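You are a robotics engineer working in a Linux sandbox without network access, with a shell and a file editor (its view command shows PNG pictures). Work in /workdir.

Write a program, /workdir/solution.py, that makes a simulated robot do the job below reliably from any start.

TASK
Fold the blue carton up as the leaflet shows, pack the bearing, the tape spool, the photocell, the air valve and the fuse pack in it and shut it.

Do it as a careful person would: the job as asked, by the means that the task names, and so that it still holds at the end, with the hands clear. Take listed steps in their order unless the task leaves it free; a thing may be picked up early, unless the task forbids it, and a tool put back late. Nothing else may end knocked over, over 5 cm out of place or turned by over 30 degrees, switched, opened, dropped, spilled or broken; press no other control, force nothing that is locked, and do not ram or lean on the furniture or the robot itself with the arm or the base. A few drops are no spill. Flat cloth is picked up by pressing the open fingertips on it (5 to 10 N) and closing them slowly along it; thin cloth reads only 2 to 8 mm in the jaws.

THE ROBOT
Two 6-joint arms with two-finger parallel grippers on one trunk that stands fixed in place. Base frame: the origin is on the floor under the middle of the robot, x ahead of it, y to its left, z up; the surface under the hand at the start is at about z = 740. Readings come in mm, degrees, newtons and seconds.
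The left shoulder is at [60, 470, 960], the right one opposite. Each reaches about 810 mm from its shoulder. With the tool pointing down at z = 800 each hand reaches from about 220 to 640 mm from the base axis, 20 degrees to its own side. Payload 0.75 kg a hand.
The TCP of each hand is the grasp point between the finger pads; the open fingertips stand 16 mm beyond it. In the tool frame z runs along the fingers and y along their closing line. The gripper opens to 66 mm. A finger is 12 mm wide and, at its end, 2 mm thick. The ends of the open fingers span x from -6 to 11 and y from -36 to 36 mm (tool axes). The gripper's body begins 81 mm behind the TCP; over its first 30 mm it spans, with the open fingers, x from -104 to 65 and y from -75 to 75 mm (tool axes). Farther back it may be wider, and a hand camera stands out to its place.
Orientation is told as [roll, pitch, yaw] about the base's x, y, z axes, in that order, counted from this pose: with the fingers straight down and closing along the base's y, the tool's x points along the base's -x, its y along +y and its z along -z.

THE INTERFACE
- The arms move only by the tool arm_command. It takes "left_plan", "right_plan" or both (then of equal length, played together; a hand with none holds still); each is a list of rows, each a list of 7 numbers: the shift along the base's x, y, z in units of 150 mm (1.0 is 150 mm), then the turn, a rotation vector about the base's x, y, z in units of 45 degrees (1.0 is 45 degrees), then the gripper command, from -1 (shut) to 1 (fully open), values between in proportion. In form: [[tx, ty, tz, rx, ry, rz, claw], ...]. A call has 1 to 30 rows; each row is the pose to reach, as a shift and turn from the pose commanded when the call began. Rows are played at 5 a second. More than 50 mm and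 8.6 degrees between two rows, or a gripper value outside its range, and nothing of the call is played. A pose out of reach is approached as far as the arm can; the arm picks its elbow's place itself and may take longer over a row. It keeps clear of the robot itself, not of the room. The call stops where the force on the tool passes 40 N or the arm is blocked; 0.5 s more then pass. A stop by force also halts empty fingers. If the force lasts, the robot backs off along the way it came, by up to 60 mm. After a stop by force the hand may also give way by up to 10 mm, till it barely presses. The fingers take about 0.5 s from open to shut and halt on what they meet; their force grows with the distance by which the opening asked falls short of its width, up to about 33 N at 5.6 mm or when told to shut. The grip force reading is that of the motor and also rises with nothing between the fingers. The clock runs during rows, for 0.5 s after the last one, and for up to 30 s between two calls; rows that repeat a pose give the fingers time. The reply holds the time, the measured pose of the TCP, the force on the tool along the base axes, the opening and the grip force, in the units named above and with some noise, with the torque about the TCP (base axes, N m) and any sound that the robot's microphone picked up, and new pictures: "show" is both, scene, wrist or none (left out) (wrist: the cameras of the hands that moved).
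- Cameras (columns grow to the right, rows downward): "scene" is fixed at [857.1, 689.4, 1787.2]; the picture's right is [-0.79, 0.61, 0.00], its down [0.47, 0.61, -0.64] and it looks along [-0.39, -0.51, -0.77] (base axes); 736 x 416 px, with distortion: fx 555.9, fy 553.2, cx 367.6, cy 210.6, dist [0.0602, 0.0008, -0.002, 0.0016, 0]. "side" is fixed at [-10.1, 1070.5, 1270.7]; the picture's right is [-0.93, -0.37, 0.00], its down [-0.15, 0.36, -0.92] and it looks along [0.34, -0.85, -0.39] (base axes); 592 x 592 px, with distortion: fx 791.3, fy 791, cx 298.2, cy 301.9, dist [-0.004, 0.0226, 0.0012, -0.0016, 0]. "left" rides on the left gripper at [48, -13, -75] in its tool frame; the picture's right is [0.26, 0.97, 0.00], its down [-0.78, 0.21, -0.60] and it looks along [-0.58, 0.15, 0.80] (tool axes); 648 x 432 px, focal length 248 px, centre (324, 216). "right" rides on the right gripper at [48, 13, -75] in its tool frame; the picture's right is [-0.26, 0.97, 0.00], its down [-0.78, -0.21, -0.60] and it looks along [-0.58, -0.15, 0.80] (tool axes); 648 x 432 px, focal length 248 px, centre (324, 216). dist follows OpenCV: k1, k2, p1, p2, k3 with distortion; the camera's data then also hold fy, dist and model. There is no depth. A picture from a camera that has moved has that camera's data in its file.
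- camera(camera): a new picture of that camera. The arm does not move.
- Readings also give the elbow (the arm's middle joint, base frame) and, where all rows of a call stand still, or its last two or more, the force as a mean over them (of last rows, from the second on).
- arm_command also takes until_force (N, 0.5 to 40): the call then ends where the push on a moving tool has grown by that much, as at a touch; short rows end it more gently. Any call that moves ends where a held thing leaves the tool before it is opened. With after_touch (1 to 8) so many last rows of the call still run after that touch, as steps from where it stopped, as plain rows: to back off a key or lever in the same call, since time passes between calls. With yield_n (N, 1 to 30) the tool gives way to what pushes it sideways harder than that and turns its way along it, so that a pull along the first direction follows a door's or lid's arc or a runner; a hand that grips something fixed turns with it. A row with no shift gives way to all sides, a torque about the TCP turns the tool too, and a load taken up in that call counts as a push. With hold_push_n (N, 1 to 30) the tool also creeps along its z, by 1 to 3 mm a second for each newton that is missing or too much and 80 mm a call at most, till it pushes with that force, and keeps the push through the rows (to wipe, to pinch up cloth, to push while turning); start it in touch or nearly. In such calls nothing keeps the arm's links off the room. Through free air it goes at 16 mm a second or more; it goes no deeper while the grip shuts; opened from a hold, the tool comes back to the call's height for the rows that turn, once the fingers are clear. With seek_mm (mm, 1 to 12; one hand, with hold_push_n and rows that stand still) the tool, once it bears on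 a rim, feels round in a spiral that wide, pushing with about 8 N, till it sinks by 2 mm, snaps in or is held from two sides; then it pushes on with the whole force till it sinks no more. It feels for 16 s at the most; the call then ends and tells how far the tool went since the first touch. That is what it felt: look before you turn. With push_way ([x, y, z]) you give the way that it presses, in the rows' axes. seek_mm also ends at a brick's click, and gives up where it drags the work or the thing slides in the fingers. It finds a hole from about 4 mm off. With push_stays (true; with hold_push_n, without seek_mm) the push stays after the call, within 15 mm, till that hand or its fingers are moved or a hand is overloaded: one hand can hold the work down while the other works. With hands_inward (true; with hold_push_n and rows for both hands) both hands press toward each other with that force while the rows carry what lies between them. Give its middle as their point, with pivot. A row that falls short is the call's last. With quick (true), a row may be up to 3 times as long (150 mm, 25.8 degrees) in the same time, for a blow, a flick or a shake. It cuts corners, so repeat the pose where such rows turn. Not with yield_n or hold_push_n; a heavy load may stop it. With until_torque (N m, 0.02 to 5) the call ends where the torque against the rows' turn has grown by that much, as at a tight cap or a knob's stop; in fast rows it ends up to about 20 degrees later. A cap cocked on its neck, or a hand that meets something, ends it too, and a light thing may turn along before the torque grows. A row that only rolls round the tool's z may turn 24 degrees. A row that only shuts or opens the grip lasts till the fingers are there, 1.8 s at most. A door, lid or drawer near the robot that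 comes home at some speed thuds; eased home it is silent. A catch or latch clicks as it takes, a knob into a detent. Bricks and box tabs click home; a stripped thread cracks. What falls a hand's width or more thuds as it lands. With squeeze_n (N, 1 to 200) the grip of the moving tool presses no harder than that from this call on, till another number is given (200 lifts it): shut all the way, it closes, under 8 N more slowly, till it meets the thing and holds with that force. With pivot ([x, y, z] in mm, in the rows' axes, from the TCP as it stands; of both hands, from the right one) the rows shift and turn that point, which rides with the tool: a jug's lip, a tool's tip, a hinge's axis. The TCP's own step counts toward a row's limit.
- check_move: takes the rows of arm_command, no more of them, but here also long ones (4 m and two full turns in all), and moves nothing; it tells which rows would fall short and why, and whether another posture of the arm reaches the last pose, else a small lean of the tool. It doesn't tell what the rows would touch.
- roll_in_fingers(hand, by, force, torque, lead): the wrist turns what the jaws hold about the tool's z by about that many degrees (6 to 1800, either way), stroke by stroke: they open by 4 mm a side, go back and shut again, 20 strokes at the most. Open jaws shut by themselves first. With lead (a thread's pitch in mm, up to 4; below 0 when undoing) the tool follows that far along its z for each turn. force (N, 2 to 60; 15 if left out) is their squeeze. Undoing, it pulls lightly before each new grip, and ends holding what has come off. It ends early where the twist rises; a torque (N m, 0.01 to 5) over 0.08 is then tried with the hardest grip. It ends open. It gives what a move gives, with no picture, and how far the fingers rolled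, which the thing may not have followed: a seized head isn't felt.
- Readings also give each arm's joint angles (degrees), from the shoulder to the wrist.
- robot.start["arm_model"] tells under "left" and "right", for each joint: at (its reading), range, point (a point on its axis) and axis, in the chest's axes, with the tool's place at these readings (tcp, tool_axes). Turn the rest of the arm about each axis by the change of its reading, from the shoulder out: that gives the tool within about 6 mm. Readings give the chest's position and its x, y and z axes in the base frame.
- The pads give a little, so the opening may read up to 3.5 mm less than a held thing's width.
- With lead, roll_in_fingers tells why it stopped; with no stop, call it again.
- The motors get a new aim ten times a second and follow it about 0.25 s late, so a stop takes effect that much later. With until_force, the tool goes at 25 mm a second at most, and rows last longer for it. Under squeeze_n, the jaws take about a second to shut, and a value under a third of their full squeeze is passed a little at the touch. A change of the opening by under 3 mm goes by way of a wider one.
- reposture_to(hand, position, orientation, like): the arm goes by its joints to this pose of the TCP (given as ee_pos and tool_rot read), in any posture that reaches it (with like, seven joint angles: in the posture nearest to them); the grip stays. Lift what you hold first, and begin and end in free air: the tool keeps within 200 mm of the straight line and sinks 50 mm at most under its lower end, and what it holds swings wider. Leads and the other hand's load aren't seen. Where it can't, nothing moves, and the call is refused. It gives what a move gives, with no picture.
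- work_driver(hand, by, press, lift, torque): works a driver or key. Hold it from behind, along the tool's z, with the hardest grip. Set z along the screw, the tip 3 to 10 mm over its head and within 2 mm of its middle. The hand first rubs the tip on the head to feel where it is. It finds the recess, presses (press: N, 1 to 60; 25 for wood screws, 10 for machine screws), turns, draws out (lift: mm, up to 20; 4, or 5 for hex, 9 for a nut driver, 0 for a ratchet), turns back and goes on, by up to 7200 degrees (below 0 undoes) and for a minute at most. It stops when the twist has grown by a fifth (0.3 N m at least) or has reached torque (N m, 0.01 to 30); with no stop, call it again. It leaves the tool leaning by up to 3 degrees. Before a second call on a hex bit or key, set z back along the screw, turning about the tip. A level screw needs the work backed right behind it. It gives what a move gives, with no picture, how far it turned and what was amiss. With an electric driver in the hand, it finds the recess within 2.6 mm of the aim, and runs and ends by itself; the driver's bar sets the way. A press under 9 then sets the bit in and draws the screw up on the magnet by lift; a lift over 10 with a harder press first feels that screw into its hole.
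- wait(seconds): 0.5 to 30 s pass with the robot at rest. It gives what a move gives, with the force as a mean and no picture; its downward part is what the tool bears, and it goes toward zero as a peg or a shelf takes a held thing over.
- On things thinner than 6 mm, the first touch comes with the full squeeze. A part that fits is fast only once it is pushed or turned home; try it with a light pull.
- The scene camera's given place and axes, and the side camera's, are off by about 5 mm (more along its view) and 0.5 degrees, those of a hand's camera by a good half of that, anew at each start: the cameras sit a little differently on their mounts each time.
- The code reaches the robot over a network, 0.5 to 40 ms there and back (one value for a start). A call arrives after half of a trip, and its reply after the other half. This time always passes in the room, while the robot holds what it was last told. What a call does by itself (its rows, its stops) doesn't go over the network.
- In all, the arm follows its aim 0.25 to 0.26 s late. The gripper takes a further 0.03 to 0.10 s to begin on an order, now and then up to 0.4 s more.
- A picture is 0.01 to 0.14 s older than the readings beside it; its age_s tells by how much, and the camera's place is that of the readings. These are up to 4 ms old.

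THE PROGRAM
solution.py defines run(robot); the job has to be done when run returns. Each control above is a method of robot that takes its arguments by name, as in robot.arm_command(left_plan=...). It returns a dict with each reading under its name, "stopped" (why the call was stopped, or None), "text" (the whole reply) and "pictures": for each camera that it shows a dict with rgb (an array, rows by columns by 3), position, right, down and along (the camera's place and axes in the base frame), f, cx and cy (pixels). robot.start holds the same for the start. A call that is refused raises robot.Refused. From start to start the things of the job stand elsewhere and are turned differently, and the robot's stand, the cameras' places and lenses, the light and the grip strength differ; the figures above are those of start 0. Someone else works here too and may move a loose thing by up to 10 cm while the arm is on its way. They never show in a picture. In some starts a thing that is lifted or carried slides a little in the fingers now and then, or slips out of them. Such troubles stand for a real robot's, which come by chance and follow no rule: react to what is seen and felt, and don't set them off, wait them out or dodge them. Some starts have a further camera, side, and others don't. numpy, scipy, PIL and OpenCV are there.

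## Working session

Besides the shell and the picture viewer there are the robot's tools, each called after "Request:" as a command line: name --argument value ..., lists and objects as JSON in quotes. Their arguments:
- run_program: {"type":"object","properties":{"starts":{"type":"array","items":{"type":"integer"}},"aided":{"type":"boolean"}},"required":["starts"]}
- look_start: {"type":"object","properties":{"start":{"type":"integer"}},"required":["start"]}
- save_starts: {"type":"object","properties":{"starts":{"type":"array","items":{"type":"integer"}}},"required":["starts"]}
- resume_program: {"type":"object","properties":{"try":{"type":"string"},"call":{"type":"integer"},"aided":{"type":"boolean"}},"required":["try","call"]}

Start 0 reads:
clock: 0.0
left_ee_pos: [375.3, 181.5, 985.2]
left_tool_rot: [0.6, 0.7, -0.2]
left_ft_force: [0.9, -0.4, -0.6]
left_moment: [0.0, 0.0, -0.03]
left_gripper_width: 65.9
left_gripper_force: 0.1
left_joint angles: [42.4, 14.9, 0.0, 84.6, 0.1, 81.5, 42.2]
left_elbow: [158.9, 379.1, 1235.1]
right_ee_pos: [322.1, -143.5, 1027.8]
right_tool_rot: [-0.6, 0.6, 0.2]
right_ft_force: [0.3, 0.6, 1.2]
right_moment: [0.03, -0.02, 0.04]
right_gripper_width: 65.9
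right_gripper_force: 0.0
right_joint angles: [51.2, 12.3, 0.0, 80.2, 0.1, 88.4, 51.0]
right_elbow: [135.9, -375.0, 1240.0]
chest position: [0.0, -0.1, 960.1]
chest axes: [[1.0, 0.0, 0.0], [0.0, 1.0, 0.0], [0.0, 0.0, 1.0]]
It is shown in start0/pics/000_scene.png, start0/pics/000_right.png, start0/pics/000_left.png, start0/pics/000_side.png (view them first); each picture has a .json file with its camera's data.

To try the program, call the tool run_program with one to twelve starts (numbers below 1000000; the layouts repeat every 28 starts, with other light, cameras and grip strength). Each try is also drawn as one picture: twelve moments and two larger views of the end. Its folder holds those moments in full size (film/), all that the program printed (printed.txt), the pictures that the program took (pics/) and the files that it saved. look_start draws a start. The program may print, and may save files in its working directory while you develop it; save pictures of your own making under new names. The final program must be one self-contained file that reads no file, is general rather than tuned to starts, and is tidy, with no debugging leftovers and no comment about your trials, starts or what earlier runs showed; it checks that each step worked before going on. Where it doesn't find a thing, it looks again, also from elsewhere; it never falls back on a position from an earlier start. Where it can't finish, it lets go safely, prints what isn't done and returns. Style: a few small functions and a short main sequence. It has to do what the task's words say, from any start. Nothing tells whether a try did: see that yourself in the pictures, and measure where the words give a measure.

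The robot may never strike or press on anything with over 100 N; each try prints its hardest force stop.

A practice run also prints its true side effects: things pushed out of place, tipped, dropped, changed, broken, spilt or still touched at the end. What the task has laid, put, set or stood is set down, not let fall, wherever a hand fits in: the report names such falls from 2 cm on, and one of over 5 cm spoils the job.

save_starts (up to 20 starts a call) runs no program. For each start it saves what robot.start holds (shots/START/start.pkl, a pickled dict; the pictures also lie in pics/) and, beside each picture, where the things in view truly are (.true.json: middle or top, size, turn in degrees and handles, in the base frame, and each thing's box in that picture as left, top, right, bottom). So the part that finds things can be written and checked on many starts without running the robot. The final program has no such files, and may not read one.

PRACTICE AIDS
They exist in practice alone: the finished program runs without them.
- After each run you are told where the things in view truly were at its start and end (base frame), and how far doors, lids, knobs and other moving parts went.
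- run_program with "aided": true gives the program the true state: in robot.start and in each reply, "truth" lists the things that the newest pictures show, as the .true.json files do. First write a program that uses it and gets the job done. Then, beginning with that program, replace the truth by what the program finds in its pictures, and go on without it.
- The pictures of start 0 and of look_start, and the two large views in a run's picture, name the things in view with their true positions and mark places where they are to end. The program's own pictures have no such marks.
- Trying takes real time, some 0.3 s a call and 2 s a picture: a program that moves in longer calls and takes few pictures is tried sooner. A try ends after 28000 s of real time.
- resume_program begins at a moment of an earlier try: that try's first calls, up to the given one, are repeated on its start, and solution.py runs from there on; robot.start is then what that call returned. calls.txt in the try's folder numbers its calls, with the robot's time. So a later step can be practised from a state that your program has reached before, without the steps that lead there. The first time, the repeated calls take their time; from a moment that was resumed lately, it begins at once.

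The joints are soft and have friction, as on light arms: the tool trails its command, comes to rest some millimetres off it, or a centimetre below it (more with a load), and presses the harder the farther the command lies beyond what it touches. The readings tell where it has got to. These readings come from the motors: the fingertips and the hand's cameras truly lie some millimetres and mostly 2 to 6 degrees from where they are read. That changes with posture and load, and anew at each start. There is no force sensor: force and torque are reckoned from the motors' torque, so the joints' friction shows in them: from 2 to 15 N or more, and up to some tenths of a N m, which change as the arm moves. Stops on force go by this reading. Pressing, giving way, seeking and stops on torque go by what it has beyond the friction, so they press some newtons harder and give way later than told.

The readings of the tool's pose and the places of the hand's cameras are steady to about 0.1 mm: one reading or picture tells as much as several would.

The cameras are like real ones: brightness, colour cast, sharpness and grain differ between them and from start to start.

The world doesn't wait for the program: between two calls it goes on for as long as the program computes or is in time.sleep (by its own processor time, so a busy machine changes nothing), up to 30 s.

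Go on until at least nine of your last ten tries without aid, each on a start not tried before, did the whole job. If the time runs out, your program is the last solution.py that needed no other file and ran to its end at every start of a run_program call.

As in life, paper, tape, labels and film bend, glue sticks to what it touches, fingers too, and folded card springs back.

```bash
cd /workdir; ls -laR . | head -50; cat start0/pics/*.json; nproc; free -g; python3 -c "import cv2, numpy, scipy; print(cv2.__version__, numpy.__version__, scipy.__version__)"; pip list 2>/dev/null
```

```text
.:
total 16
drwxr-xr-x  4 agent agent 4096 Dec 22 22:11 .
drwxr-xr-x 22 root  root  4096 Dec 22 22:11 ..
drwxr-xr-x  2 agent agent 4096 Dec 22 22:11 pics
drwxr-xr-x  3 agent agent 4096 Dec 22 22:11 start0

./pics:
total 8
drwxr-xr-x 2 agent agent 4096 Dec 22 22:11 .
drwxr-xr-x 4 agent agent 4096 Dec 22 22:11 ..

./start0:
total 12
drwxr-xr-x 3 agent agent 4096 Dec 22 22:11 .
drwxr-xr-x 4 agent agent 4096 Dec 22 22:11 ..
drwxr-xr-x 2 agent agent 4096 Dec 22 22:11 pics

./start0/pics:
total 1636
drwxr-xr-x 2 agent agent   4096 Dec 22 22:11 .
drwxr-xr-x 3 agent agent   4096 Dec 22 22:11 ..
-rw-r--r-- 1 agent agent    195 Jan  1  1970 000_left.json
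-rw-r--r-- 1 agent agent 420704 Jan  1  1970 000_left.png
-rw-r--r-- 1 agent agent    197 Jan  1  1970 000_right.json
-rw-r--r-- 1 agent agent 383144 Jan  1  1970 000_right.png
-rw-r--r-- 1 agent agent    272 Jan  1  1970 000_scene.json
-rw-r--r-- 1 agent agent 375806 Jan  1  1970 000_scene.png
-rw-r--r-- 1 agent agent    276 Jan  1  1970 000_side.json
-rw-r--r-- 1 agent agent 466055 Jan  1  1970 000_side.png
{"position": [327.9, 168.1, 1059.6], "right": [-0.2538, 0.9671, 0.0142], "down": [0.7841, 0.197, 0.5885], "along": [0.5663, 0.1606, -0.8084], "f": 248.3, "cx": 324.0, "cy": 216.0, "age_s": 0.024}{"position": [274.9, -129.6, 1102.3], "right": [0.2519, 0.9677, -0.0132], "down": [0.7834, -0.196, 0.5899], "along": [0.5682, -0.159, -0.8074], "f": 248.3, "cx": 324.0, "cy": 216.0, "age_s": 0.053}{"position": [857.1, 689.4, 1787.2], "right": [-0.7944, 0.6074, 0.0], "down": [0.4658, 0.6093, -0.6417], "along": [-0.3898, -0.5098, -0.767], "f": 555.9, "cx": 367.6, "cy": 210.6, "fy": 553.2, "dist": [0.0602, 0.0008, -0.002, 0.0016, 0], "model": "radial", "age_s": 0.039}{"position": [-10.1, 1070.5, 1270.7], "right": [-0.9275, -0.3738, 0.0], "down": [-0.1451, 0.3601, -0.9216], "along": [0.3445, -0.8548, -0.3882], "f": 791.3, "cx": 298.2, "cy": 301.9, "fy": 791.0, "dist": [-0.004, 0.0226, 0.0012, -0.0016, 0], "model": "radial", "age_s": 0.045}2
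               total        used        free      shared  buff/cache   available
Mem:               3           0           3           0           0           3
Swap:              0           0           0
4.12.0 2.3.5 1.16.1
```

View /workdir/start0/pics/000_scene.png

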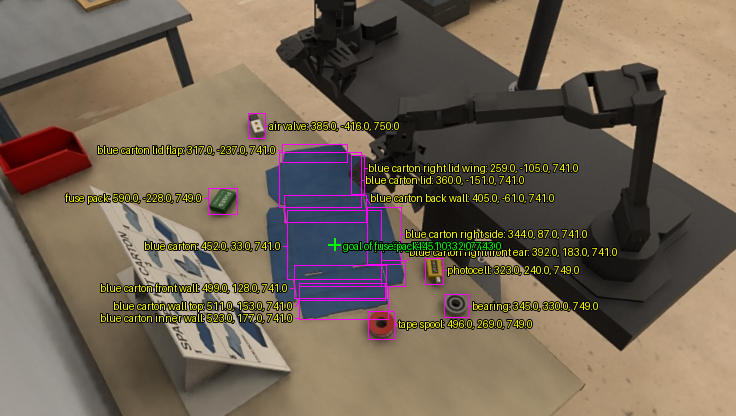

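View /workdir/start0/pics/000_right.png

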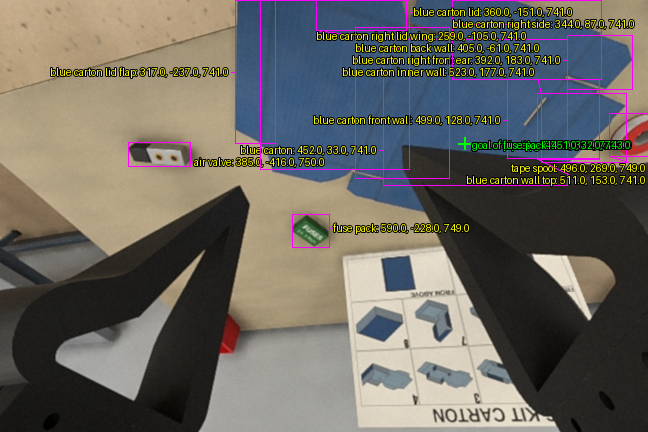

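View /workdir/start0/pics/000_left.png

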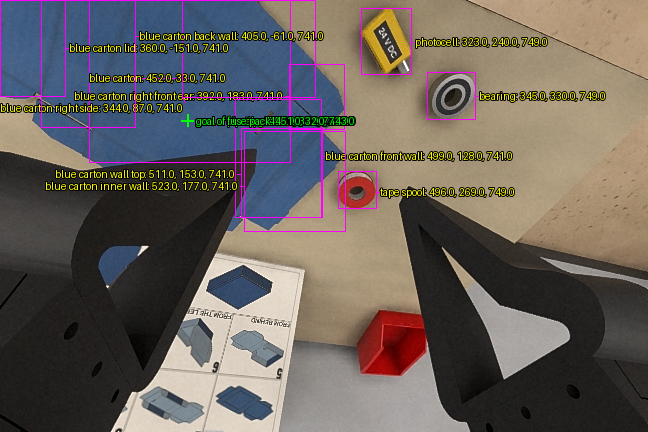

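View /workdir/start0/pics/000_side.png

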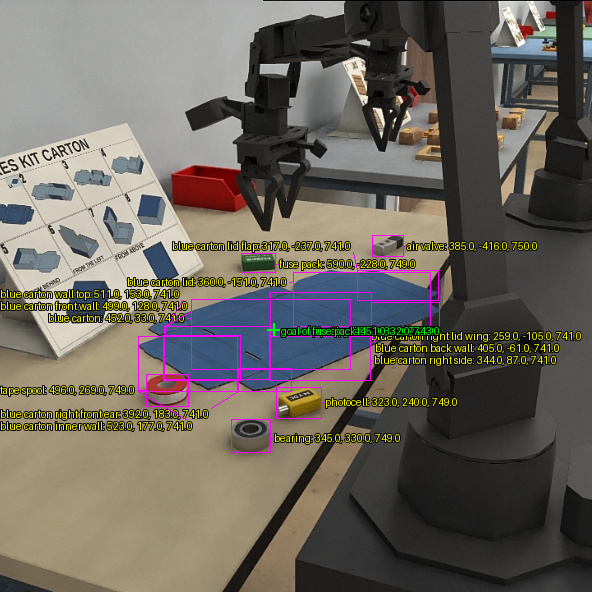

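Request:
save_starts --starts '[0,1,2,3,4,5,6,7,8,9,10,11,12,13]'

```text
shots/0: start.pkl, pics/000_scene.true.json, pics/000_right.true.json, pics/000_left.true.json, pics/000_side.true.json
shots/1: start.pkl, pics/000_scene.true.json, pics/000_right.true.json, pics/000_left.true.json, pics/000_side.true.json
shots/2: start.pkl, pics/000_scene.true.json, pics/000_right.true.json, pics/000_left.true.json, pics/000_side.true.json
shots/3: start.pkl, pics/000_scene.true.json, pics/000_right.true.json, pics/000_left.true.json, pics/000_side.true.json
shots/4: start.pkl, pics/000_scene.true.json, pics/000_right.true.json, pics/000_left.true.json, pics/000_side.true.json
shots/5: start.pkl, pics/000_scene.true.json, pics/000_right.true.json, pics/000_left.true.json, pics/000_side.true.json
shots/6: start.pkl, pics/000_scene.true.json, pics/000_right.true.json, pics/000_left.true.json, pics/000_side.true.json
shots/7: start.pkl, pics/000_scene.true.json, pics/000_right.true.json, pics/000_left.true.json, pics/000_side.true.json
shots/8: start.pkl, pics/000_scene.true.json, pics/000_right.true.json, pics/000_left.true.json, pics/000_side.true.json
shots/9: start.pkl, pics/000_scene.true.json, pics/000_right.true.json, pics/000_left.true.json, pics/000_side.true.json
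shots/10: start.pkl, pics/000_scene.true.json, pics/000_right.true.json, pics/000_left.true.json, pics/000_side.true.json
shots/11: start.pkl, pics/000_scene.true.json, pics/000_right.true.json, pics/000_left.true.json, pics/000_side.true.json
shots/12: start.pkl, pics/000_scene.true.json, pics/000_right.true.json, pics/000_left.true.json, pics/000_side.true.json
shots/13: start.pkl, pics/000_scene.true.json, pics/000_right.true.json, pics/000_left.true.json, pics/000_side.true.json
```

```bash
cd /workdir; ls -R shots/0 shots/1; cat shots/0/pics/000_scene.true.json; echo; python3 -c "
import pickle
s=pickle.load(open('shots/0/start.pkl','rb'))
for k,v in s.items():
    if k=='pictures':
        for c,p in v.items(): print(c,{a:(b if a!='rgb' else b.shape) for a,b in p.items()})
    else: print(k,':',v)
"
```

```text
shots/0:
pics
start.pkl

shots/0/pics:
000_left.json
000_left.png
000_left.true.json
000_right.json
000_right.png
000_right.true.json
000_scene.json
000_scene.png
000_scene.true.json
000_side.json
000_side.png
000_side.true.json

shots/1:
pics
start.pkl

shots/1/pics:
000_left.json
000_left.png
000_left.true.json
000_right.json
000_right.png
000_right.true.json
000_scene.json
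000_scene.png
000_scene.true.json
000_side.json
000_side.png
000_side.true.json
{"time_s": 0.0, "things": [{"name": "blue carton", "centre": [452.0, 33.0, 741.0], "size": [193.0, 163.0, 3.0], "yaw": 154.0, "tilt": 0, "foot_top_z": [740.0, 743.0], "box": [287, 210, 381, 279]}, {"name": "bearing", "centre": [345.0, 330.0, 749.0], "size": [47.0, 47.0, 18.0], "yaw": 102.0, "tilt": 0, "foot_top_z": [740.0, 758.0], "box": [444, 294, 468, 317]}, {"name": "blue carton inside", "top": [451.0, 32.0, 743.0], "size": [166.0, 126.0], "yaw": 154.0}, {"name": "tape spool", "centre": [496.0, 269.0, 749.0], "size": [54.0, 54.0, 18.0], "yaw": -50.0, "tilt": 0, "foot_top_z": [740.0, 758.0], "box": [368, 311, 394, 339]}, {"name": "photocell", "centre": [323.0, 240.0, 749.0], "size": [60.0, 32.0, 19.0], "yaw": 54.0, "tilt": 0, "foot_top_z": [740.0, 759.0], "box": [425, 258, 443, 284]}, {"name": "air valve", "centre": [385.0, -416.0, 750.0], "size": [78.0, 26.0, 21.0], "yaw": -107.0, "tilt": 0, "foot_top_z": [740.0, 761.0], "box": [248, 113, 265, 138]}, {"name": "fuse pack", "centre": [590.0, -228.0, 749.0], "size": [60.0, 40.0, 19.0], "yaw": 32.0, "tilt": 0, "foot_top_z": [740.0, 759.0], "box": [208, 188, 237, 214]}, {"name": "blue carton right front ear", "centre": [392.0, 183.0, 741.0], "handles": [[406.0, 202.0, 741.0]], "moves": "turns", "axis": [0.9, -0.45, 0.0], "pivot": [378.0, 157.0, 741.0], "now": -0.0, "shut_open": [90.0, 0.0], "box": [381, 260, 405, 286]}, {"name": "blue carton right side", "centre": [344.0, 87.0, 741.0], "moves": "turns", "axis": [0.45, 0.9, 0.0], "pivot": [365.0, 76.0, 741.0], "now": 0.0, "shut_open": [90.0, 0.0], "box": [367, 207, 401, 264]}, {"name": "blue carton front wall", "centre": [499.0, 128.0, 741.0], "moves": "turns", "axis": [0.9, -0.45, 0.0], "pivot":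 [488.0, 106.0, 741.0], "now": -0.0, "shut_open": [90.0, 0.0], "box": [294, 265, 386, 298]}, {"name": "blue carton wall top", "centre": [511.0, 153.0, 741.0], "moves": "turns", "axis": [0.9, -0.45, 0.0], "pivot": [509.0, 149.0, 741.0], "now": -0.0, "shut_open": [90.0, 0.0], "box": [299, 283, 385, 300]}, {"name": "blue carton inner wall", "centre": [523.0, 177.0, 741.0], "handles": [[530.0, 191.0, 741.0]], "moves": "turns", "axis": [0.9, -0.45, 0.0], "pivot": [513.0, 155.0, 741.0], "now": 0.0, "shut_open": [90.0, 0.0], "box": [299, 286, 388, 319]}, {"name": "blue carton lid", "centre": [360.0, -151.0, 741.0], "moves": "turns", "axis": [-0.9, 0.45, 0.0], "pivot": [394.0, -83.0, 741.0], "now": 0.0, "shut_open": [90.0, 0.0], "box": [279, 152, 361, 207]}, {"name": "blue carton right lid wing", "centre": [259.0, -105.0, 741.0], "handles": [[242.0, -109.0, 741.0]], "moves": "turns", "axis": [0.45, 0.9, 0.0], "pivot": [277.0, -110.0, 741.0], "now": 0.0, "shut_open": [90.0, 0.0], "box": [351, 155, 364, 194]}, {"name": "blue carton lid flap", "centre": [317.0, -237.0, 741.0], "handles": [[311.0, -248.0, 741.0]], "moves": "turns", "axis": [-0.9, 0.45, 0.0], "pivot": [326.0, -220.0, 741.0], "now": 0.0, "shut_open": [90.0, 0.0], "box": [282, 144, 347, 162]}, {"name": "blue carton back wall", "centre": [405.0, -61.0, 741.0], "moves": "turns", "axis": [-0.9, 0.45, 0.0], "pivot": [415.0, -40.0, 741.0], "now": -0.0, "shut_open": [90.0, 0.0], "box": [284, 195, 366, 222]}]}
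stopped : None
text : clock: 0.0
left_ee_pos: [375.3, 181.5, 985.2]
left_tool_rot: [0.6, 0.7, -0.2]
left_ft_force: [0.9, -0.4, -0.6]
left_moment: [0.0, 0.0, -0.03]
left_gripper_width: 65.9
left_gripper_force: 0.1
left_joint angles: [42.4, 14.9, 0.0, 84.6, 0.1, 81.5, 42.2]
left_elbow: [158.9, 379.1, 1235.1]
right_ee_pos: [322.1, -143.5, 1027.8]
right_tool_rot: [-0.6, 0.6, 0.2]
right_ft_force: [0.3, 0.6, 1.2]
right_moment: [0.03, -0.02, 0.04]
right_gripper_width: 65.9
right_gripper_force: 0.0
right_joint angles: [51.2, 12.3, 0.0, 80.2, 0.1, 88.4, 51.0]
right_elbow: [135.9, -375.0, 1240.0]
chest position: [0.0, -0.1, 960.1]
chest axes: [[1.0, 0.0, 0.0], [0.0, 1.0, 0.0], [0.0, 0.0, 1.0]]
clock : 0.0
left_ee_pos : [375.3, 181.5, 985.2]
left_tool_rot : [0.6, 0.7, -0.2]
left_ft_force : [0.9, -0.4, -0.6]
left_moment : [0.0, 0.0, -0.03]
left_gripper_width : 65.9
left_gripper_force : 0.1
left_joint angles : [42.4, 14.9, 0.0, 84.6, 0.1, 81.5, 42.2]
left_elbow : [158.9, 379.1, 1235.1]
right_ee_pos : [322.1, -143.5, 1027.8]
right_tool_rot : [-0.6, 0.6, 0.2]
right_ft_force : [0.3, 0.6, 1.2]
right_moment : [0.03, -0.02, 0.04]
right_gripper_width : 65.9
right_gripper_force : 0.0
right_joint angles : [51.2, 12.3, 0.0, 80.2, 0.1, 88.4, 51.0]
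right_elbow : [135.9, -375.0, 1240.0]
chest position : [0.0, -0.1, 960.1]
chest axes : [[1.0, 0.0, 0.0], [0.0, 1.0, 0.0], [0.0, 0.0, 1.0]]
scene {'position': array([ 857.1,  689.4, 1787.2]), 'right': array([-0.7944,  0.6074,  0.    ]), 'down': array([ 0.4658,  0.6093, -0.6417]), 'along': array([-0.3898, -0.5098, -0.767 ]), 'f': 555.9, 'cx': 367.6, 'cy': 210.6, 'fy': 553.2, 'dist': array([ 0.0602,  0.0008, -0.002 ,  0.0016,  0.    ]), 'model': 'radial', 'age_s': 0.039, 'rgb': (416, 736, 3)}
right {'position': array([ 274.9, -129.6, 1102.3]), 'right': array([ 0.2519,  0.9677, -0.0132]), 'down': array([ 0.7834, -0.196 ,  0.5899]), 'along': array([ 0.5682, -0.159 , -0.8074]), 'f': 248.3, 'cx': 324.0, 'cy': 216.0, 'age_s': 0.053, 'rgb': (432, 648, 3)}
left {'position': array([ 327.9,  168.1, 1059.6]), 'right': array([-0.2538,  0.9671,  0.0142]), 'down': array([0.7841, 0.197 , 0.5885]), 'along': array([ 0.5663,  0.1606, -0.8084]), 'f': 248.3, 'cx': 324.0, 'cy': 216.0, 'age_s': 0.024, 'rgb': (432, 648, 3)}
side {'position': array([ -10.1, 1070.5, 1270.7]), 'right': array([-0.9275, -0.3738,  0.    ]), 'down': array([-0.1451,  0.3601, -0.9216]), 'along': array([ 0.3445, -0.8548, -0.3882]), 'f': 791.3, 'cx': 298.2, 'cy': 301.9, 'fy': 791.0, 'dist': array([-0.004 ,  0.0226,  0.0012, -0.0016,  0.    ]), 'model': 'radial', 'age_s': 0.045, 'rgb': (592, 592, 3)}
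arm_model : {'left': {'at': [42.44, 14.93, 0.0, 84.58, 0.06, 81.46, 42.22], 'range': [[-175.0, 175.0], [-104.0, 70.0], [0.0, 0.0], [2.0, 178.0], [-175.0, 175.0], [-105.0, 126.0], [-175.0, 175.0]], 'point': [[60.0, 470.0, -48.0], [60.0, 470.0, 0.0], [60.0, 470.0, 0.0], [159.5, 379.0, 274.5], [305.1, 245.9, 241.5], [377.8, 179.3, 225.0], [376.4, 180.5, 120.3]], 'axis': [[0.0, 0.0, -1.0], [0.6749, 0.738, 0.0], [0.0, 0.0, 0.0], [0.6749, 0.738, 0.0], [-0.7278, 0.6656, 0.1652], [0.6747, 0.7381, -0.0011], [0.0133, -0.0106, 0.9999]], 'slides': [False, False, False, False, False, False, False], 'tcp': [375.3, 181.5, 25.3], 'tool_axes': [[-0.9999, 0.0028, 0.0125], [0.0029, 0.9999, 0.0106], [-0.0125, 0.0106, -0.9999]]}, 'right': {'at': [51.23, 12.29, 0.0, 80.19, 0.11, 88.41, 50.98], 'range': [[-175.0, 175.0], [-104.0, 70.0], [0.0, 0.0], [2.0, 178.0], [-175.0, 175.0], [-105.0, 126.0], [-175.0, 175.0]], 'point': [[60.0, -470.0, -48.1], [60.0, -470.0, 0.0], [60.0, -470.0, 0.0], [136.4, -374.9, 280.5], [261.6, -219.1, 271.8], [324.1, -141.2, 267.5], [323.0, -142.3, 162.8]], 'axis': [[0.0, 0.0, 1.0], [-0.7796, 0.6263, 0.0], [0.0, 0.0, 0.0], [-0.7796, 0.6263, 0.0], [0.6257, 0.7789, -0.0432], [-0.7796, 0.6263, 0.0019], [-0.0112, -0.0108, -0.9999]], 'slides': [False, False, False, False, False, False, False], 'tcp': [322.0, -143.4, 67.8], 'tool_axes': [[-0.9999, -0.0033, 0.0104], [-0.0035, 0.9999, -0.0108], [-0.0104, -0.0108, -0.9999]]}}
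```

Request:
save_starts --starts '[14,15,16,17,18,19,20,21,22,23,24,25,26,27]'

```text
shots/14: start.pkl, pics/000_scene.true.json, pics/000_right.true.json, pics/000_left.true.json, pics/000_side.true.json
shots/15: start.pkl, pics/000_scene.true.json, pics/000_right.true.json, pics/000_left.true.json, pics/000_side.true.json
shots/16: start.pkl, pics/000_scene.true.json, pics/000_right.true.json, pics/000_left.true.json, pics/000_side.true.json
shots/17: start.pkl, pics/000_scene.true.json, pics/000_right.true.json, pics/000_left.true.json, pics/000_side.true.json
shots/18: start.pkl, pics/000_scene.true.json, pics/000_right.true.json, pics/000_left.true.json, pics/000_side.true.json
shots/19: start.pkl, pics/000_scene.true.json, pics/000_right.true.json, pics/000_left.true.json, pics/000_side.true.json
shots/20: start.pkl, pics/000_scene.true.json, pics/000_right.true.json, pics/000_left.true.json, pics/000_side.true.json
shots/21: start.pkl, pics/000_scene.true.json, pics/000_right.true.json, pics/000_left.true.json, pics/000_side.true.json
shots/22: start.pkl, pics/000_scene.true.json, pics/000_right.true.json, pics/000_left.true.json, pics/000_side.true.json
shots/23: start.pkl, pics/000_scene.true.json, pics/000_right.true.json, pics/000_left.true.json, pics/000_side.true.json
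shots/24: start.pkl, pics/000_scene.true.json, pics/000_right.true.json, pics/000_left.true.json, pics/000_side.true.json
shots/25: start.pkl, pics/000_scene.true.json, pics/000_right.true.json, pics/000_left.true.json, pics/000_side.true.json
shots/26: start.pkl, pics/000_scene.true.json, pics/000_right.true.json, pics/000_left.true.json, pics/000_side.true.json
shots/27: start.pkl, pics/000_scene.true.json, pics/000_right.true.json, pics/000_left.true.json, pics/000_side.true.json
```

```bash
cd /workdir; mkdir -p tools tmp; cat > tools/mont.py <<'E'
import sys,cv2,numpy as np
def mont(files,out,cols=3,scale=1.0,labels=None):
    ims=[cv2.imread(f) if isinstance(f,str) else f for f in files]
    h=max(i.shape[0] for i in ims);w=max(i.shape[1] for i in ims)
    rows=(len(ims)+cols-1)//cols
    M=np.zeros((rows*h,cols*w,3),np.uint8)
    for k,i in enumerate(ims):
        i=i.copy()
        lab=labels[k] if labels else (files[k][-22:] if isinstance(files[k],str) else str(k))
        cv2.putText(i,lab,(4,18),0,0.6,(0,255,255),2)
        M[k//cols*h:k//cols*h+i.shape[0],k%cols*w:k%cols*w+i.shape[1]]=i
    if scale!=1: M=cv2.resize(M,None,fx=scale,fy=scale,interpolation=cv2.INTER_AREA if scale<1 else cv2.INTER_CUBIC)
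    cv2.imwrite(out,M)
if __name__=='__main__':
    mont(sys.argv[4:],sys.argv[1],int(sys.argv[2]),float(sys.argv[3]))
E
python3 tools/mont.py tmp/m.png 3 0.9 shots/{0,1,2,3,4,5,6,7,8,9,10,11}/pics/000_scene.png
python3 - <<'E'
import json,glob,os
for s in range(28):
    T={}
    for f in glob.glob(f'/workdir/shots/{s}/pics/*.true.json'):
        for t in json.load(open(f))['things']: T[t['name']]=t
    print(s,os.path.exists(f'/workdir/shots/{s}/pics/000_side.png'))
    for n,t in T.items():
        if 'size' in t: print('   ',n,t.get('centre',t.get('top')),t['size'],t['yaw'])
E
```

```text
0 True
    blue carton [452.0, 33.0, 741.0] [193.0, 163.0, 3.0] 154.0
    bearing [345.0, 330.0, 749.0] [47.0, 47.0, 18.0] 102.0
    blue carton inside [451.0, 32.0, 743.0] [166.0, 126.0] 154.0
    tape spool [496.0, 269.0, 749.0] [54.0, 54.0, 18.0] -50.0
    photocell [323.0, 240.0, 749.0] [60.0, 32.0, 19.0] 54.0
    air valve [385.0, -416.0, 750.0] [78.0, 26.0, 21.0] -107.0
    fuse pack [590.0, -228.0, 749.0] [60.0, 40.0, 19.0] 32.0
1 True
    blue carton [382.0, -70.0, 741.0] [193.0, 163.0, 3.0] -166.0
    bearing [324.0, 228.0, 749.0] [47.0, 47.0, 18.0] 43.0
    blue carton inside [383.0, -72.0, 743.0] [166.0, 126.0] -166.0
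    tape spool [611.0, 108.0, 749.0] [54.0, 54.0, 18.0] 43.0
    photocell [422.0, 236.0, 749.0] [60.0, 32.0, 19.0] 140.0
    air valve [491.0, -444.0, 750.0] [78.0, 26.0, 21.0] -60.0
    fuse pack [595.0, -356.0, 749.0] [60.0, 40.0, 19.0] -17.0
2 True
    blue carton [472.0, -19.0, 741.0] [193.0, 163.0, 3.0] 176.0
    bearing [396.0, 380.0, 749.0] [47.0, 47.0, 18.0] 101.0
    blue carton inside [472.0, -20.0, 743.0] [166.0, 126.0] 176.0
    tape spool [360.0, 252.0, 749.0] [54.0, 54.0, 18.0] -11.0
    photocell [446.0, 300.0, 749.0] [60.0, 32.0, 19.0] 140.0
    air valve [291.0, -270.0, 750.0] [78.0, 26.0, 21.0] 82.0
    fuse pack [600.0, -372.0, 749.0] [60.0, 40.0, 19.0] -105.0
3 True
    blue carton [396.0, 20.0, 741.0] [193.0, 163.0, 3.0] 173.0
    bearing [374.0, 360.0, 749.0] [47.0, 47.0, 18.0] -137.0
    blue carton inside [396.0, 19.0, 743.0] [166.0, 126.0] 173.0
    tape spool [529.0, 282.0, 749.0] [54.0, 54.0, 18.0] 66.0
    photocell [266.0, 235.0, 749.0] [60.0, 32.0, 19.0] -103.0
    air valve [468.0, -368.0, 750.0] [78.0, 26.0, 21.0] -5.0
    fuse pack [299.0, -407.0, 749.0] [60.0, 40.0, 19.0] -82.0
4 True
    blue carton [401.0, 98.0, 741.0] [193.0, 163.0, 3.0] 163.0
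    bearing [708.0, 277.0, 749.0] [47.0, 47.0, 18.0] -125.0
    blue carton inside [400.0, 96.0, 743.0] [166.0, 126.0] 163.0
    tape spool [293.0, 454.0, 749.0] [54.0, 54.0, 18.0] -105.0
    photocell [347.0, 334.0, 749.0] [60.0, 32.0, 19.0] -14.0
    air valve [329.0, -356.0, 750.0] [78.0, 26.0, 21.0] -23.0
    fuse pack [429.0, -330.0, 749.0] [60.0, 40.0, 19.0] 23.0
5 True
    blue carton [385.0, 78.0, 741.0] [193.0, 163.0, 3.0] 147.0
    bearing [342.0, 374.0, 749.0] [47.0, 47.0, 18.0] -149.0
    blue carton inside [384.0, 77.0, 743.0] [166.0, 126.0] 147.0
    tape spool [549.0, 392.0, 749.0] [54.0, 54.0, 18.0] 70.0
    photocell [337.0, 493.0, 749.0] [60.0, 32.0, 19.0] 39.0
    air valve [487.0, -238.0, 750.0] [78.0, 26.0, 21.0] 108.0
    fuse pack [607.0, -320.0, 749.0] [60.0, 40.0, 19.0] 77.0
6 True
    blue carton [440.0, 74.0, 741.0] [193.0, 163.0, 3.0] -177.0
    bearing [445.0, 426.0, 749.0] [47.0, 47.0, 18.0] -77.0
    blue carton inside [440.0, 73.0, 743.0] [166.0, 126.0] -177.0
    tape spool [325.0, 308.0, 749.0] [54.0, 54.0, 18.0] -141.0
    photocell [311.0, 440.0, 749.0] [60.0, 32.0, 19.0] -172.0
    air valve [408.0, -499.0, 750.0] [78.0, 26.0, 21.0] -57.0
    fuse pack [464.0, -383.0, 749.0] [60.0, 40.0, 19.0] -149.0
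7 True
    blue carton [405.0, 77.0, 741.0] [193.0, 163.0, 3.0] 161.0
    bearing [276.0, 414.0, 749.0] [47.0, 47.0, 18.0] -132.0
    blue carton inside [404.0, 75.0, 743.0] [166.0, 126.0] 161.0
    tape spool [662.0, 292.0, 749.0] [54.0, 54.0, 18.0] -60.0
    photocell [340.0, 316.0, 749.0] [60.0, 32.0, 19.0] 9.0
    air valve [319.0, -375.0, 750.0] [78.0, 26.0, 21.0] 166.0
    fuse pack [563.0, -306.0, 749.0] [60.0, 40.0, 19.0] -47.0
8 True
    blue carton [462.0, 4.0, 741.0] [193.0, 163.0, 3.0] 167.0
    bearing [310.0, 318.0, 749.0] [47.0, 47.0, 18.0] -162.0
    blue carton inside [462.0, 3.0, 743.0] [166.0, 126.0] 167.0
    tape spool [392.0, 268.0, 749.0] [54.0, 54.0, 18.0] 166.0
    photocell [677.0, 280.0, 749.0] [60.0, 32.0, 19.0] 93.0
    air valve [406.0, -379.0, 750.0] [78.0, 26.0, 21.0] 75.0
    fuse pack [498.0, -388.0, 749.0] [60.0, 40.0, 19.0] -138.0
9 True
    blue carton [365.0, 149.0, 741.0] [193.0, 163.0, 3.0] 176.0
    bearing [568.0, 329.0, 749.0] [47.0, 47.0, 18.0] -12.0
    blue carton inside [365.0, 147.0, 743.0] [166.0, 126.0] 176.0
    tape spool [574.0, 240.0, 749.0] [54.0, 54.0, 18.0] 12.0
    photocell [473.0, 509.0, 749.0] [60.0, 32.0, 19.0] 87.0
    air valve [325.0, -222.0, 750.0] [78.0, 26.0, 21.0] 54.0
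    fuse pack [561.0, -168.0, 749.0] [60.0, 40.0, 19.0] 169.0
10 True
    blue carton [436.0, -68.0, 741.0] [193.0, 163.0, 3.0] -165.0
    bearing [372.0, 333.0, 749.0] [47.0, 47.0, 18.0] 23.0
    blue carton inside [436.0, -69.0, 743.0] [166.0, 126.0] -165.0
    tape spool [530.0, 277.0, 749.0] [54.0, 54.0, 18.0] 35.0
    photocell [524.0, 192.0, 749.0] [60.0, 32.0, 19.0] -17.0
    air valve [373.0, -436.0, 750.0] [78.0, 26.0, 21.0] 42.0
    fuse pack [296.0, -416.0, 749.0] [60.0, 40.0, 19.0] 92.0
11 True
    blue carton [322.0, 102.0, 741.0] [193.0, 163.0, 3.0] 159.0
    bearing [376.0, 365.0, 749.0] [47.0, 47.0, 18.0] 50.0
    blue carton inside [321.0, 100.0, 743.0] [166.0, 126.0] 159.0
    tape spool [430.0, 465.0, 749.0] [54.0, 54.0, 18.0] -145.0
    photocell [544.0, 362.0, 749.0] [60.0, 32.0, 19.0] 88.0
    air valve [319.0, -344.0, 750.0] [78.0, 26.0, 21.0] -45.0
    fuse pack [411.0, -239.0, 749.0] [60.0, 40.0, 19.0] 127.0
12 True
    blue carton [407.0, 11.0, 741.0] [193.0, 163.0, 3.0] -162.0
    bearing [335.0, 276.0, 749.0] [47.0, 47.0, 18.0] -167.0
    blue carton inside [408.0, 9.0, 743.0] [166.0, 126.0] -162.0
    tape spool [584.0, 220.0, 749.0] [54.0, 54.0, 18.0] -113.0
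    photocell [422.0, 342.0, 749.0] [60.0, 32.0, 19.0] 141.0
    air valve [397.0, -412.0, 750.0] [78.0, 26.0, 21.0] 75.0
    fuse pack [319.0, -324.0, 749.0] [60.0, 40.0, 19.0] -107.0
13 True
    blue carton [410.0, 84.0, 741.0] [193.0, 163.0, 3.0] -165.0
    bearing [324.0, 394.0, 749.0] [47.0, 47.0, 18.0] 119.0
    blue carton inside [411.0, 82.0, 743.0] [166.0, 126.0] -165.0
    tape spool [503.0, 351.0, 749.0] [54.0, 54.0, 18.0] -20.0
    photocell [654.0, 186.0, 749.0] [60.0, 32.0, 19.0] 3.0
    air valve [378.0, -344.0, 750.0] [78.0, 26.0, 21.0] 74.0
    fuse pack [476.0, -331.0, 749.0] [60.0, 40.0, 19.0] -36.0
14 True
    blue carton [369.0, -33.0, 741.0] [193.0, 163.0, 3.0] 177.0
    bearing [381.0, 374.0, 749.0] [47.0, 47.0, 18.0] -162.0
    blue carton inside [369.0, -35.0, 743.0] [166.0, 126.0] 177.0
    tape spool [342.0, 263.0, 749.0] [54.0, 54.0, 18.0] -51.0
    photocell [462.0, 315.0, 749.0] [60.0, 32.0, 19.0] 74.0
    air valve [354.0, -374.0, 750.0] [78.0, 26.0, 21.0] 6.0
    fuse pack [545.0, -319.0, 749.0] [60.0, 40.0, 19.0] 67.0
15 True
    blue carton [400.0, 68.0, 741.0] [193.0, 163.0, 3.0] -179.0
    bearing [329.0, 313.0, 749.0] [47.0, 47.0, 18.0] 91.0
    blue carton inside [400.0, 66.0, 743.0] [166.0, 126.0] -179.0
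    tape spool [480.0, 408.0, 749.0] [54.0, 54.0, 18.0] -31.0
    photocell [482.0, 323.0, 749.0] [60.0, 32.0, 19.0] 8.0
    air valve [335.0, -335.0, 750.0] [78.0, 26.0, 21.0] 25.0
    fuse pack [492.0, -426.0, 749.0] [60.0, 40.0, 19.0] -14.0
16 True
    blue carton [403.0, -19.0, 741.0] [193.0, 163.0, 3.0] 175.0
    bearing [455.0, 411.0, 749.0] [47.0, 47.0, 18.0] 69.0
    blue carton inside [403.0, -20.0, 743.0] [166.0, 126.0] 175.0
    tape spool [376.0, 376.0, 749.0] [54.0, 54.0, 18.0] 105.0
    photocell [452.0, 229.0, 749.0] [60.0, 32.0, 19.0] -120.0
    air valve [552.0, -436.0, 750.0] [78.0, 26.0, 21.0] 103.0
    fuse pack [392.0, -421.0, 749.0] [60.0, 40.0, 19.0] -19.0
17 True
    blue carton [472.0, 41.0, 741.0] [193.0, 163.0, 3.0] 164.0
    bearing [404.0, 409.0, 749.0] [47.0, 47.0, 18.0] 64.0
    blue carton inside [472.0, 39.0, 743.0] [166.0, 126.0] 164.0
    tape spool [335.0, 320.0, 749.0] [54.0, 54.0, 18.0] 146.0
    photocell [497.0, 414.0, 749.0] [60.0, 32.0, 19.0] -34.0
    air valve [460.0, -413.0, 750.0] [78.0, 26.0, 21.0] -169.0
    fuse pack [601.0, -289.0, 749.0] [60.0, 40.0, 19.0] 38.0
18 True
    blue carton [409.0, 69.0, 741.0] [193.0, 163.0, 3.0] 169.0
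    bearing [395.0, 422.0, 749.0] [47.0, 47.0, 18.0] -99.0
    blue carton inside [409.0, 68.0, 743.0] [166.0, 126.0] 169.0
    tape spool [606.0, 346.0, 749.0] [54.0, 54.0, 18.0] 164.0
    photocell [282.0, 403.0, 749.0] [60.0, 32.0, 19.0] -60.0
    air valve [430.0, -415.0, 750.0] [78.0, 26.0, 21.0] 61.0
    fuse pack [541.0, -255.0, 749.0] [60.0, 40.0, 19.0] 13.0
19 True
    blue carton [369.0, 85.0, 741.0] [193.0, 163.0, 3.0] 161.0
    bearing [303.0, 378.0, 749.0] [47.0, 47.0, 18.0] 170.0
    blue carton inside [368.0, 83.0, 743.0] [166.0, 126.0] 161.0
    tape spool [476.0, 478.0, 749.0] [54.0, 54.0, 18.0] -18.0
    photocell [454.0, 310.0, 749.0] [60.0, 32.0, 19.0] 127.0
    air valve [420.0, -412.0, 750.0] [78.0, 26.0, 21.0] 84.0
    fuse pack [426.0, -320.0, 749.0] [60.0, 40.0, 19.0] -66.0
20 True
    blue carton [381.0, -75.0, 741.0] [193.0, 163.0, 3.0] 8.0
    bearing [306.0, 414.0, 749.0] [47.0, 47.0, 18.0] -148.0
    blue carton inside [381.0, -74.0, 743.0] [166.0, 126.0] 8.0
    tape spool [399.0, 374.0, 749.0] [54.0, 54.0, 18.0] -29.0
    photocell [542.0, 328.0, 749.0] [60.0, 32.0, 19.0] -20.0
    air valve [288.0, -320.0, 750.0] [78.0, 26.0, 21.0] 106.0
    fuse pack [400.0, -410.0, 749.0] [60.0, 40.0, 19.0] -151.0
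21 True
    blue carton [392.0, 117.0, 741.0] [193.0, 163.0, 3.0] 159.0
    bearing [527.0, 391.0, 749.0] [47.0, 47.0, 18.0] -152.0
    blue carton inside [392.0, 115.0, 743.0] [166.0, 126.0] 159.0
    tape spool [426.0, 369.0, 749.0] [54.0, 54.0, 18.0] -170.0
    photocell [320.0, 371.0, 749.0] [60.0, 32.0, 19.0] 113.0
    air valve [352.0, -259.0, 750.0] [78.0, 26.0, 21.0] -29.0
    fuse pack [458.0, -267.0, 749.0] [60.0, 40.0, 19.0] 55.0
22 True
    blue carton [493.0, 41.0, 741.0] [193.0, 163.0, 3.0] 165.0
    bearing [340.0, 368.0, 749.0] [47.0, 47.0, 18.0] -95.0
    blue carton inside [492.0, 39.0, 743.0] [166.0, 126.0] 165.0
    tape spool [557.0, 380.0, 749.0] [54.0, 54.0, 18.0] -44.0
    photocell [539.0, 275.0, 749.0] [60.0, 32.0, 19.0] -76.0
    air valve [448.0, -427.0, 750.0] [78.0, 26.0, 21.0] -13.0
    fuse pack [649.0, -360.0, 749.0] [60.0, 40.0, 19.0] 140.0
23 True
    blue carton [477.0, -56.0, 741.0] [193.0, 163.0, 3.0] -175.0
    bearing [450.0, 419.0, 749.0] [47.0, 47.0, 18.0] 63.0
    blue carton inside [478.0, -57.0, 743.0] [166.0, 126.0] -175.0
    tape spool [703.0, 198.0, 749.0] [54.0, 54.0, 18.0] -156.0
    photocell [653.0, 113.0, 749.0] [60.0, 32.0, 19.0] 179.0
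    air valve [540.0, -524.0, 750.0] [78.0, 26.0, 21.0] 96.0
    fuse pack [384.0, -483.0, 749.0] [60.0, 40.0, 19.0] 37.0
24 True
    blue carton [432.0, 118.0, 741.0] [193.0, 163.0, 3.0] 164.0
    bearing [377.0, 334.0, 749.0] [47.0, 47.0, 18.0] -120.0
    blue carton inside [432.0, 116.0, 743.0] [166.0, 126.0] 164.0
    tape spool [573.0, 344.0, 749.0] [54.0, 54.0, 18.0] -109.0
    photocell [468.0, 381.0, 749.0] [60.0, 32.0, 19.0] 130.0
    air valve [655.0, -229.0, 750.0] [78.0, 26.0, 21.0] -108.0
    fuse pack [285.0, -251.0, 749.0] [60.0, 40.0, 19.0] -6.0
25 True
    blue carton [382.0, -17.0, 741.0] [193.0, 163.0, 3.0] -169.0
    bearing [273.0, 243.0, 749.0] [47.0, 47.0, 18.0] 19.0
    blue carton inside [382.0, -19.0, 743.0] [166.0, 126.0] -169.0
    tape spool [342.0, 379.0, 749.0] [54.0, 54.0, 18.0] 180.0
    photocell [604.0, 255.0, 749.0] [60.0, 32.0, 19.0] -156.0
    air valve [552.0, -391.0, 750.0] [78.0, 26.0, 21.0] -36.0
    fuse pack [294.0, -384.0, 749.0] [60.0, 40.0, 19.0] 106.0
26 True
    blue carton [495.0, -214.0, 741.0] [193.0, 163.0, 3.0] 22.0
    bearing [328.0, 162.0, 749.0] [47.0, 47.0, 18.0] -136.0
    blue carton inside [494.0, -212.0, 743.0] [166.0, 126.0] 22.0
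    tape spool [601.0, 71.0, 749.0] [54.0, 54.0, 18.0] -102.0
    photocell [551.0, 229.0, 749.0] [60.0, 32.0, 19.0] 78.0
    air valve [312.0, -373.0, 750.0] [78.0, 26.0, 21.0] 26.0
    fuse pack [380.0, -460.0, 749.0] [60.0, 40.0, 19.0] 135.0
27 True
    blue carton [415.0, 121.0, 741.0] [193.0, 163.0, 3.0] -172.0
    bearing [290.0, 334.0, 749.0] [47.0, 47.0, 18.0] 12.0
    blue carton inside [415.0, 119.0, 743.0] [166.0, 126.0] -172.0
    tape spool [348.0, 459.0, 749.0] [54.0, 54.0, 18.0] -111.0
    photocell [483.0, 406.0, 749.0] [60.0, 32.0, 19.0] 145.0
    air valve [315.0, -281.0, 750.0] [78.0, 26.0, 21.0] -108.0
    fuse pack [475.0, -258.0, 749.0] [60.0, 40.0, 19.0] -84.0
```

View /workdir/tmp/m.png

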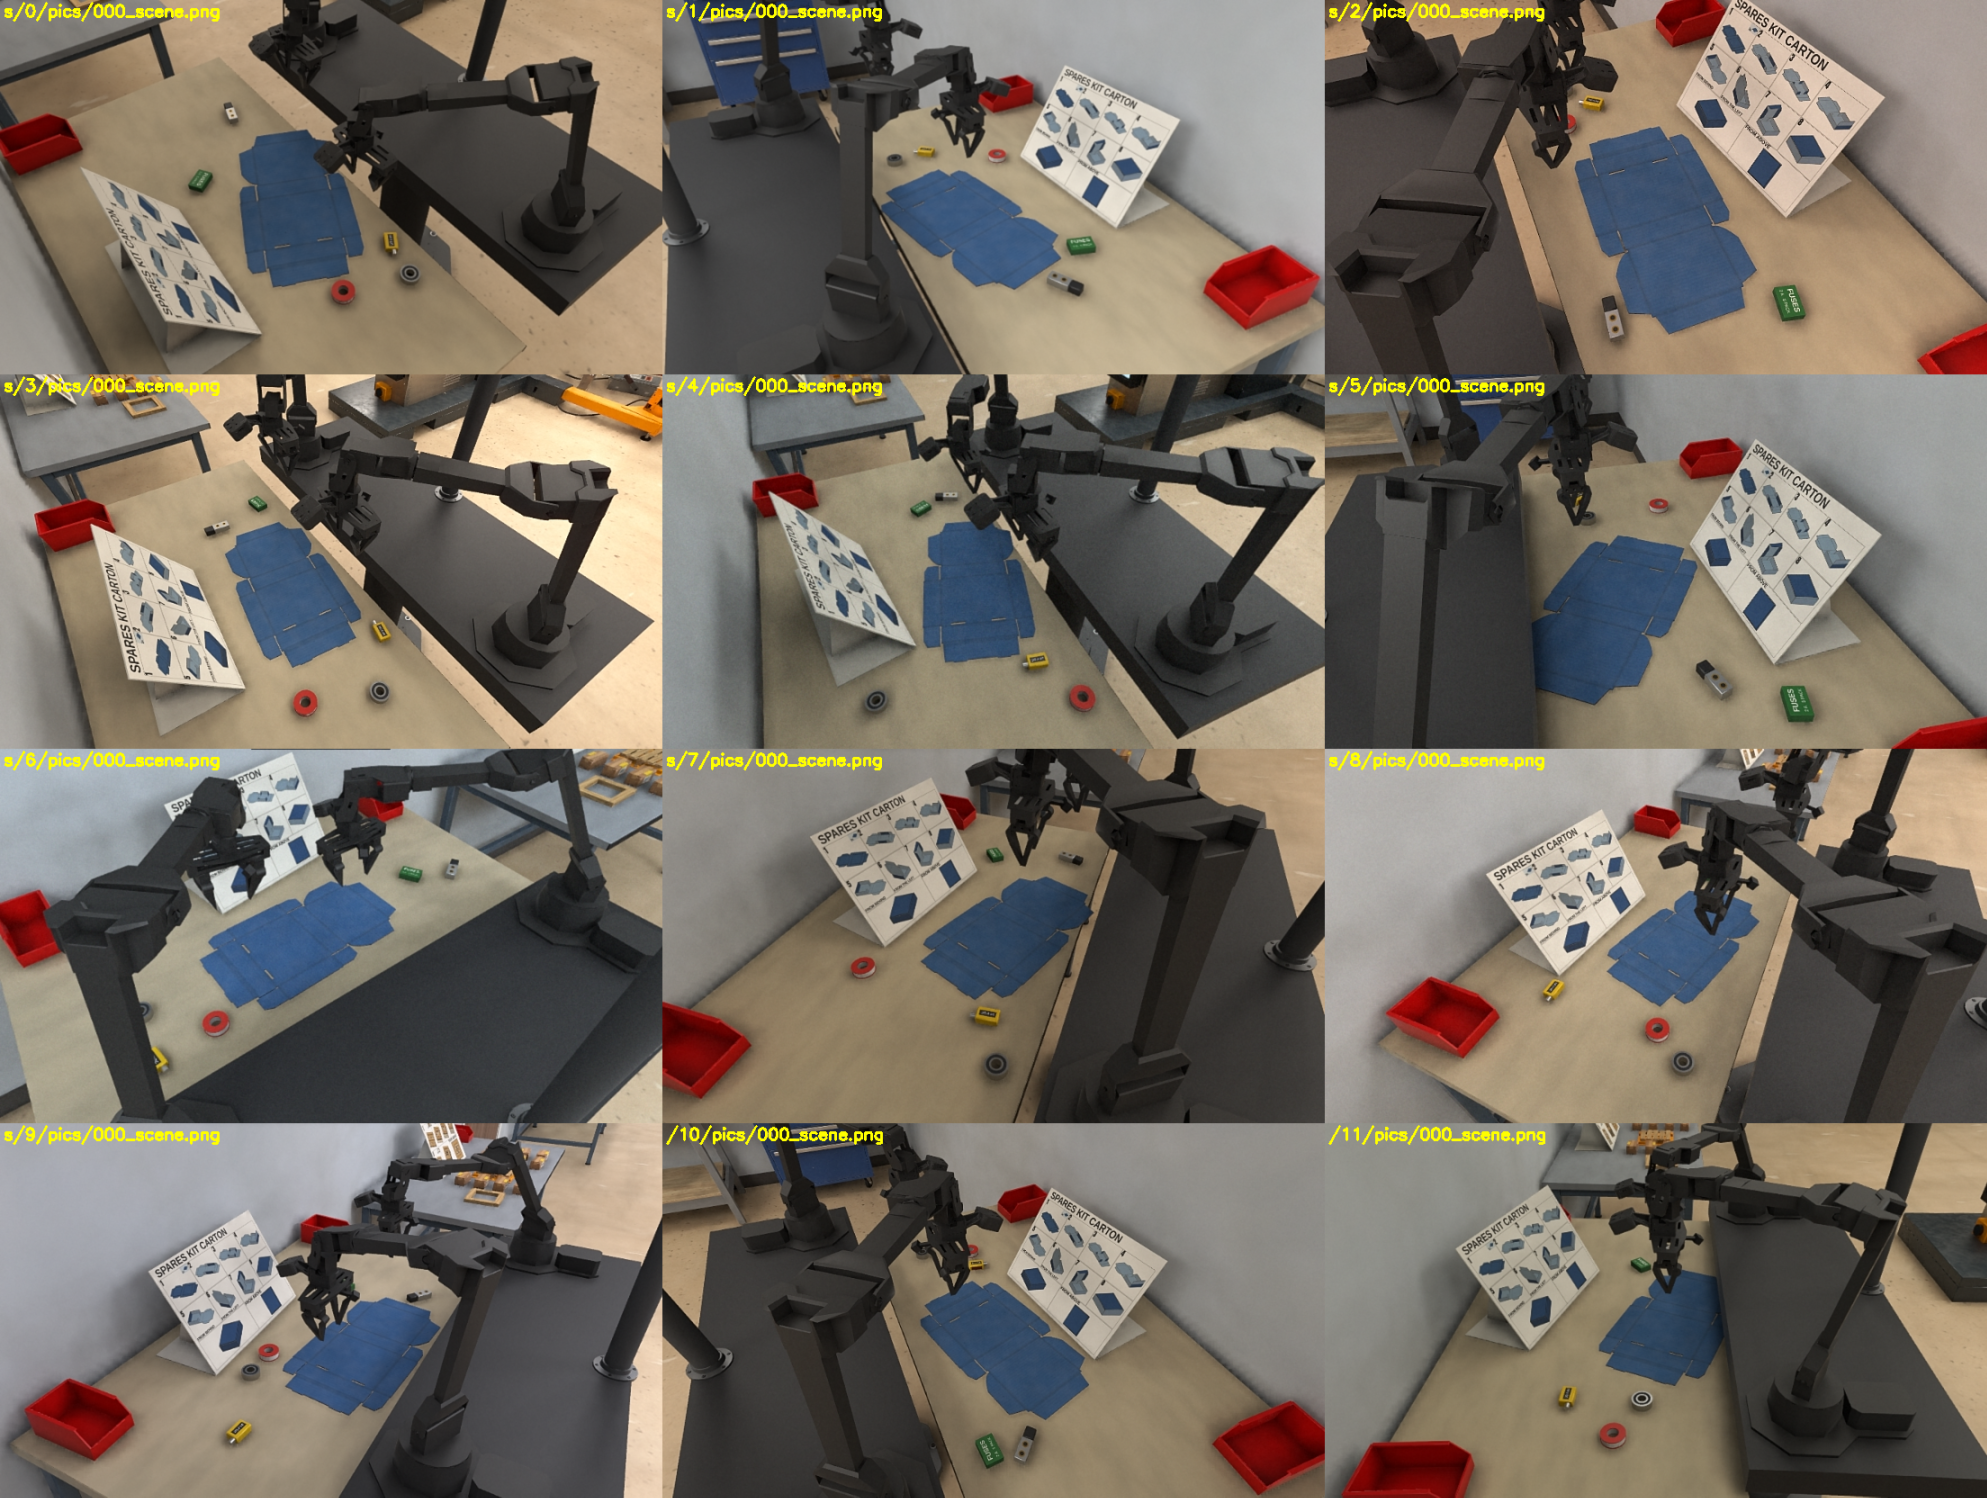

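```bash
cd /workdir; python3 tools/mont.py tmp/m.png 4 0.67 shots/{12,13,14,15,16,17,18,19,20,21,22,23,24,25,26,27}/pics/000_scene.png
python3 - <<'E'
import cv2
i=cv2.imread('/workdir/shots/2/pics/000_scene.png')
cv2.imwrite('/workdir/tmp/a.png',cv2.resize(i[0:390,260:640],None,fx=3.5,fy=3.5,interpolation=cv2.INTER_CUBIC))
E
```

```text
(no output)
```

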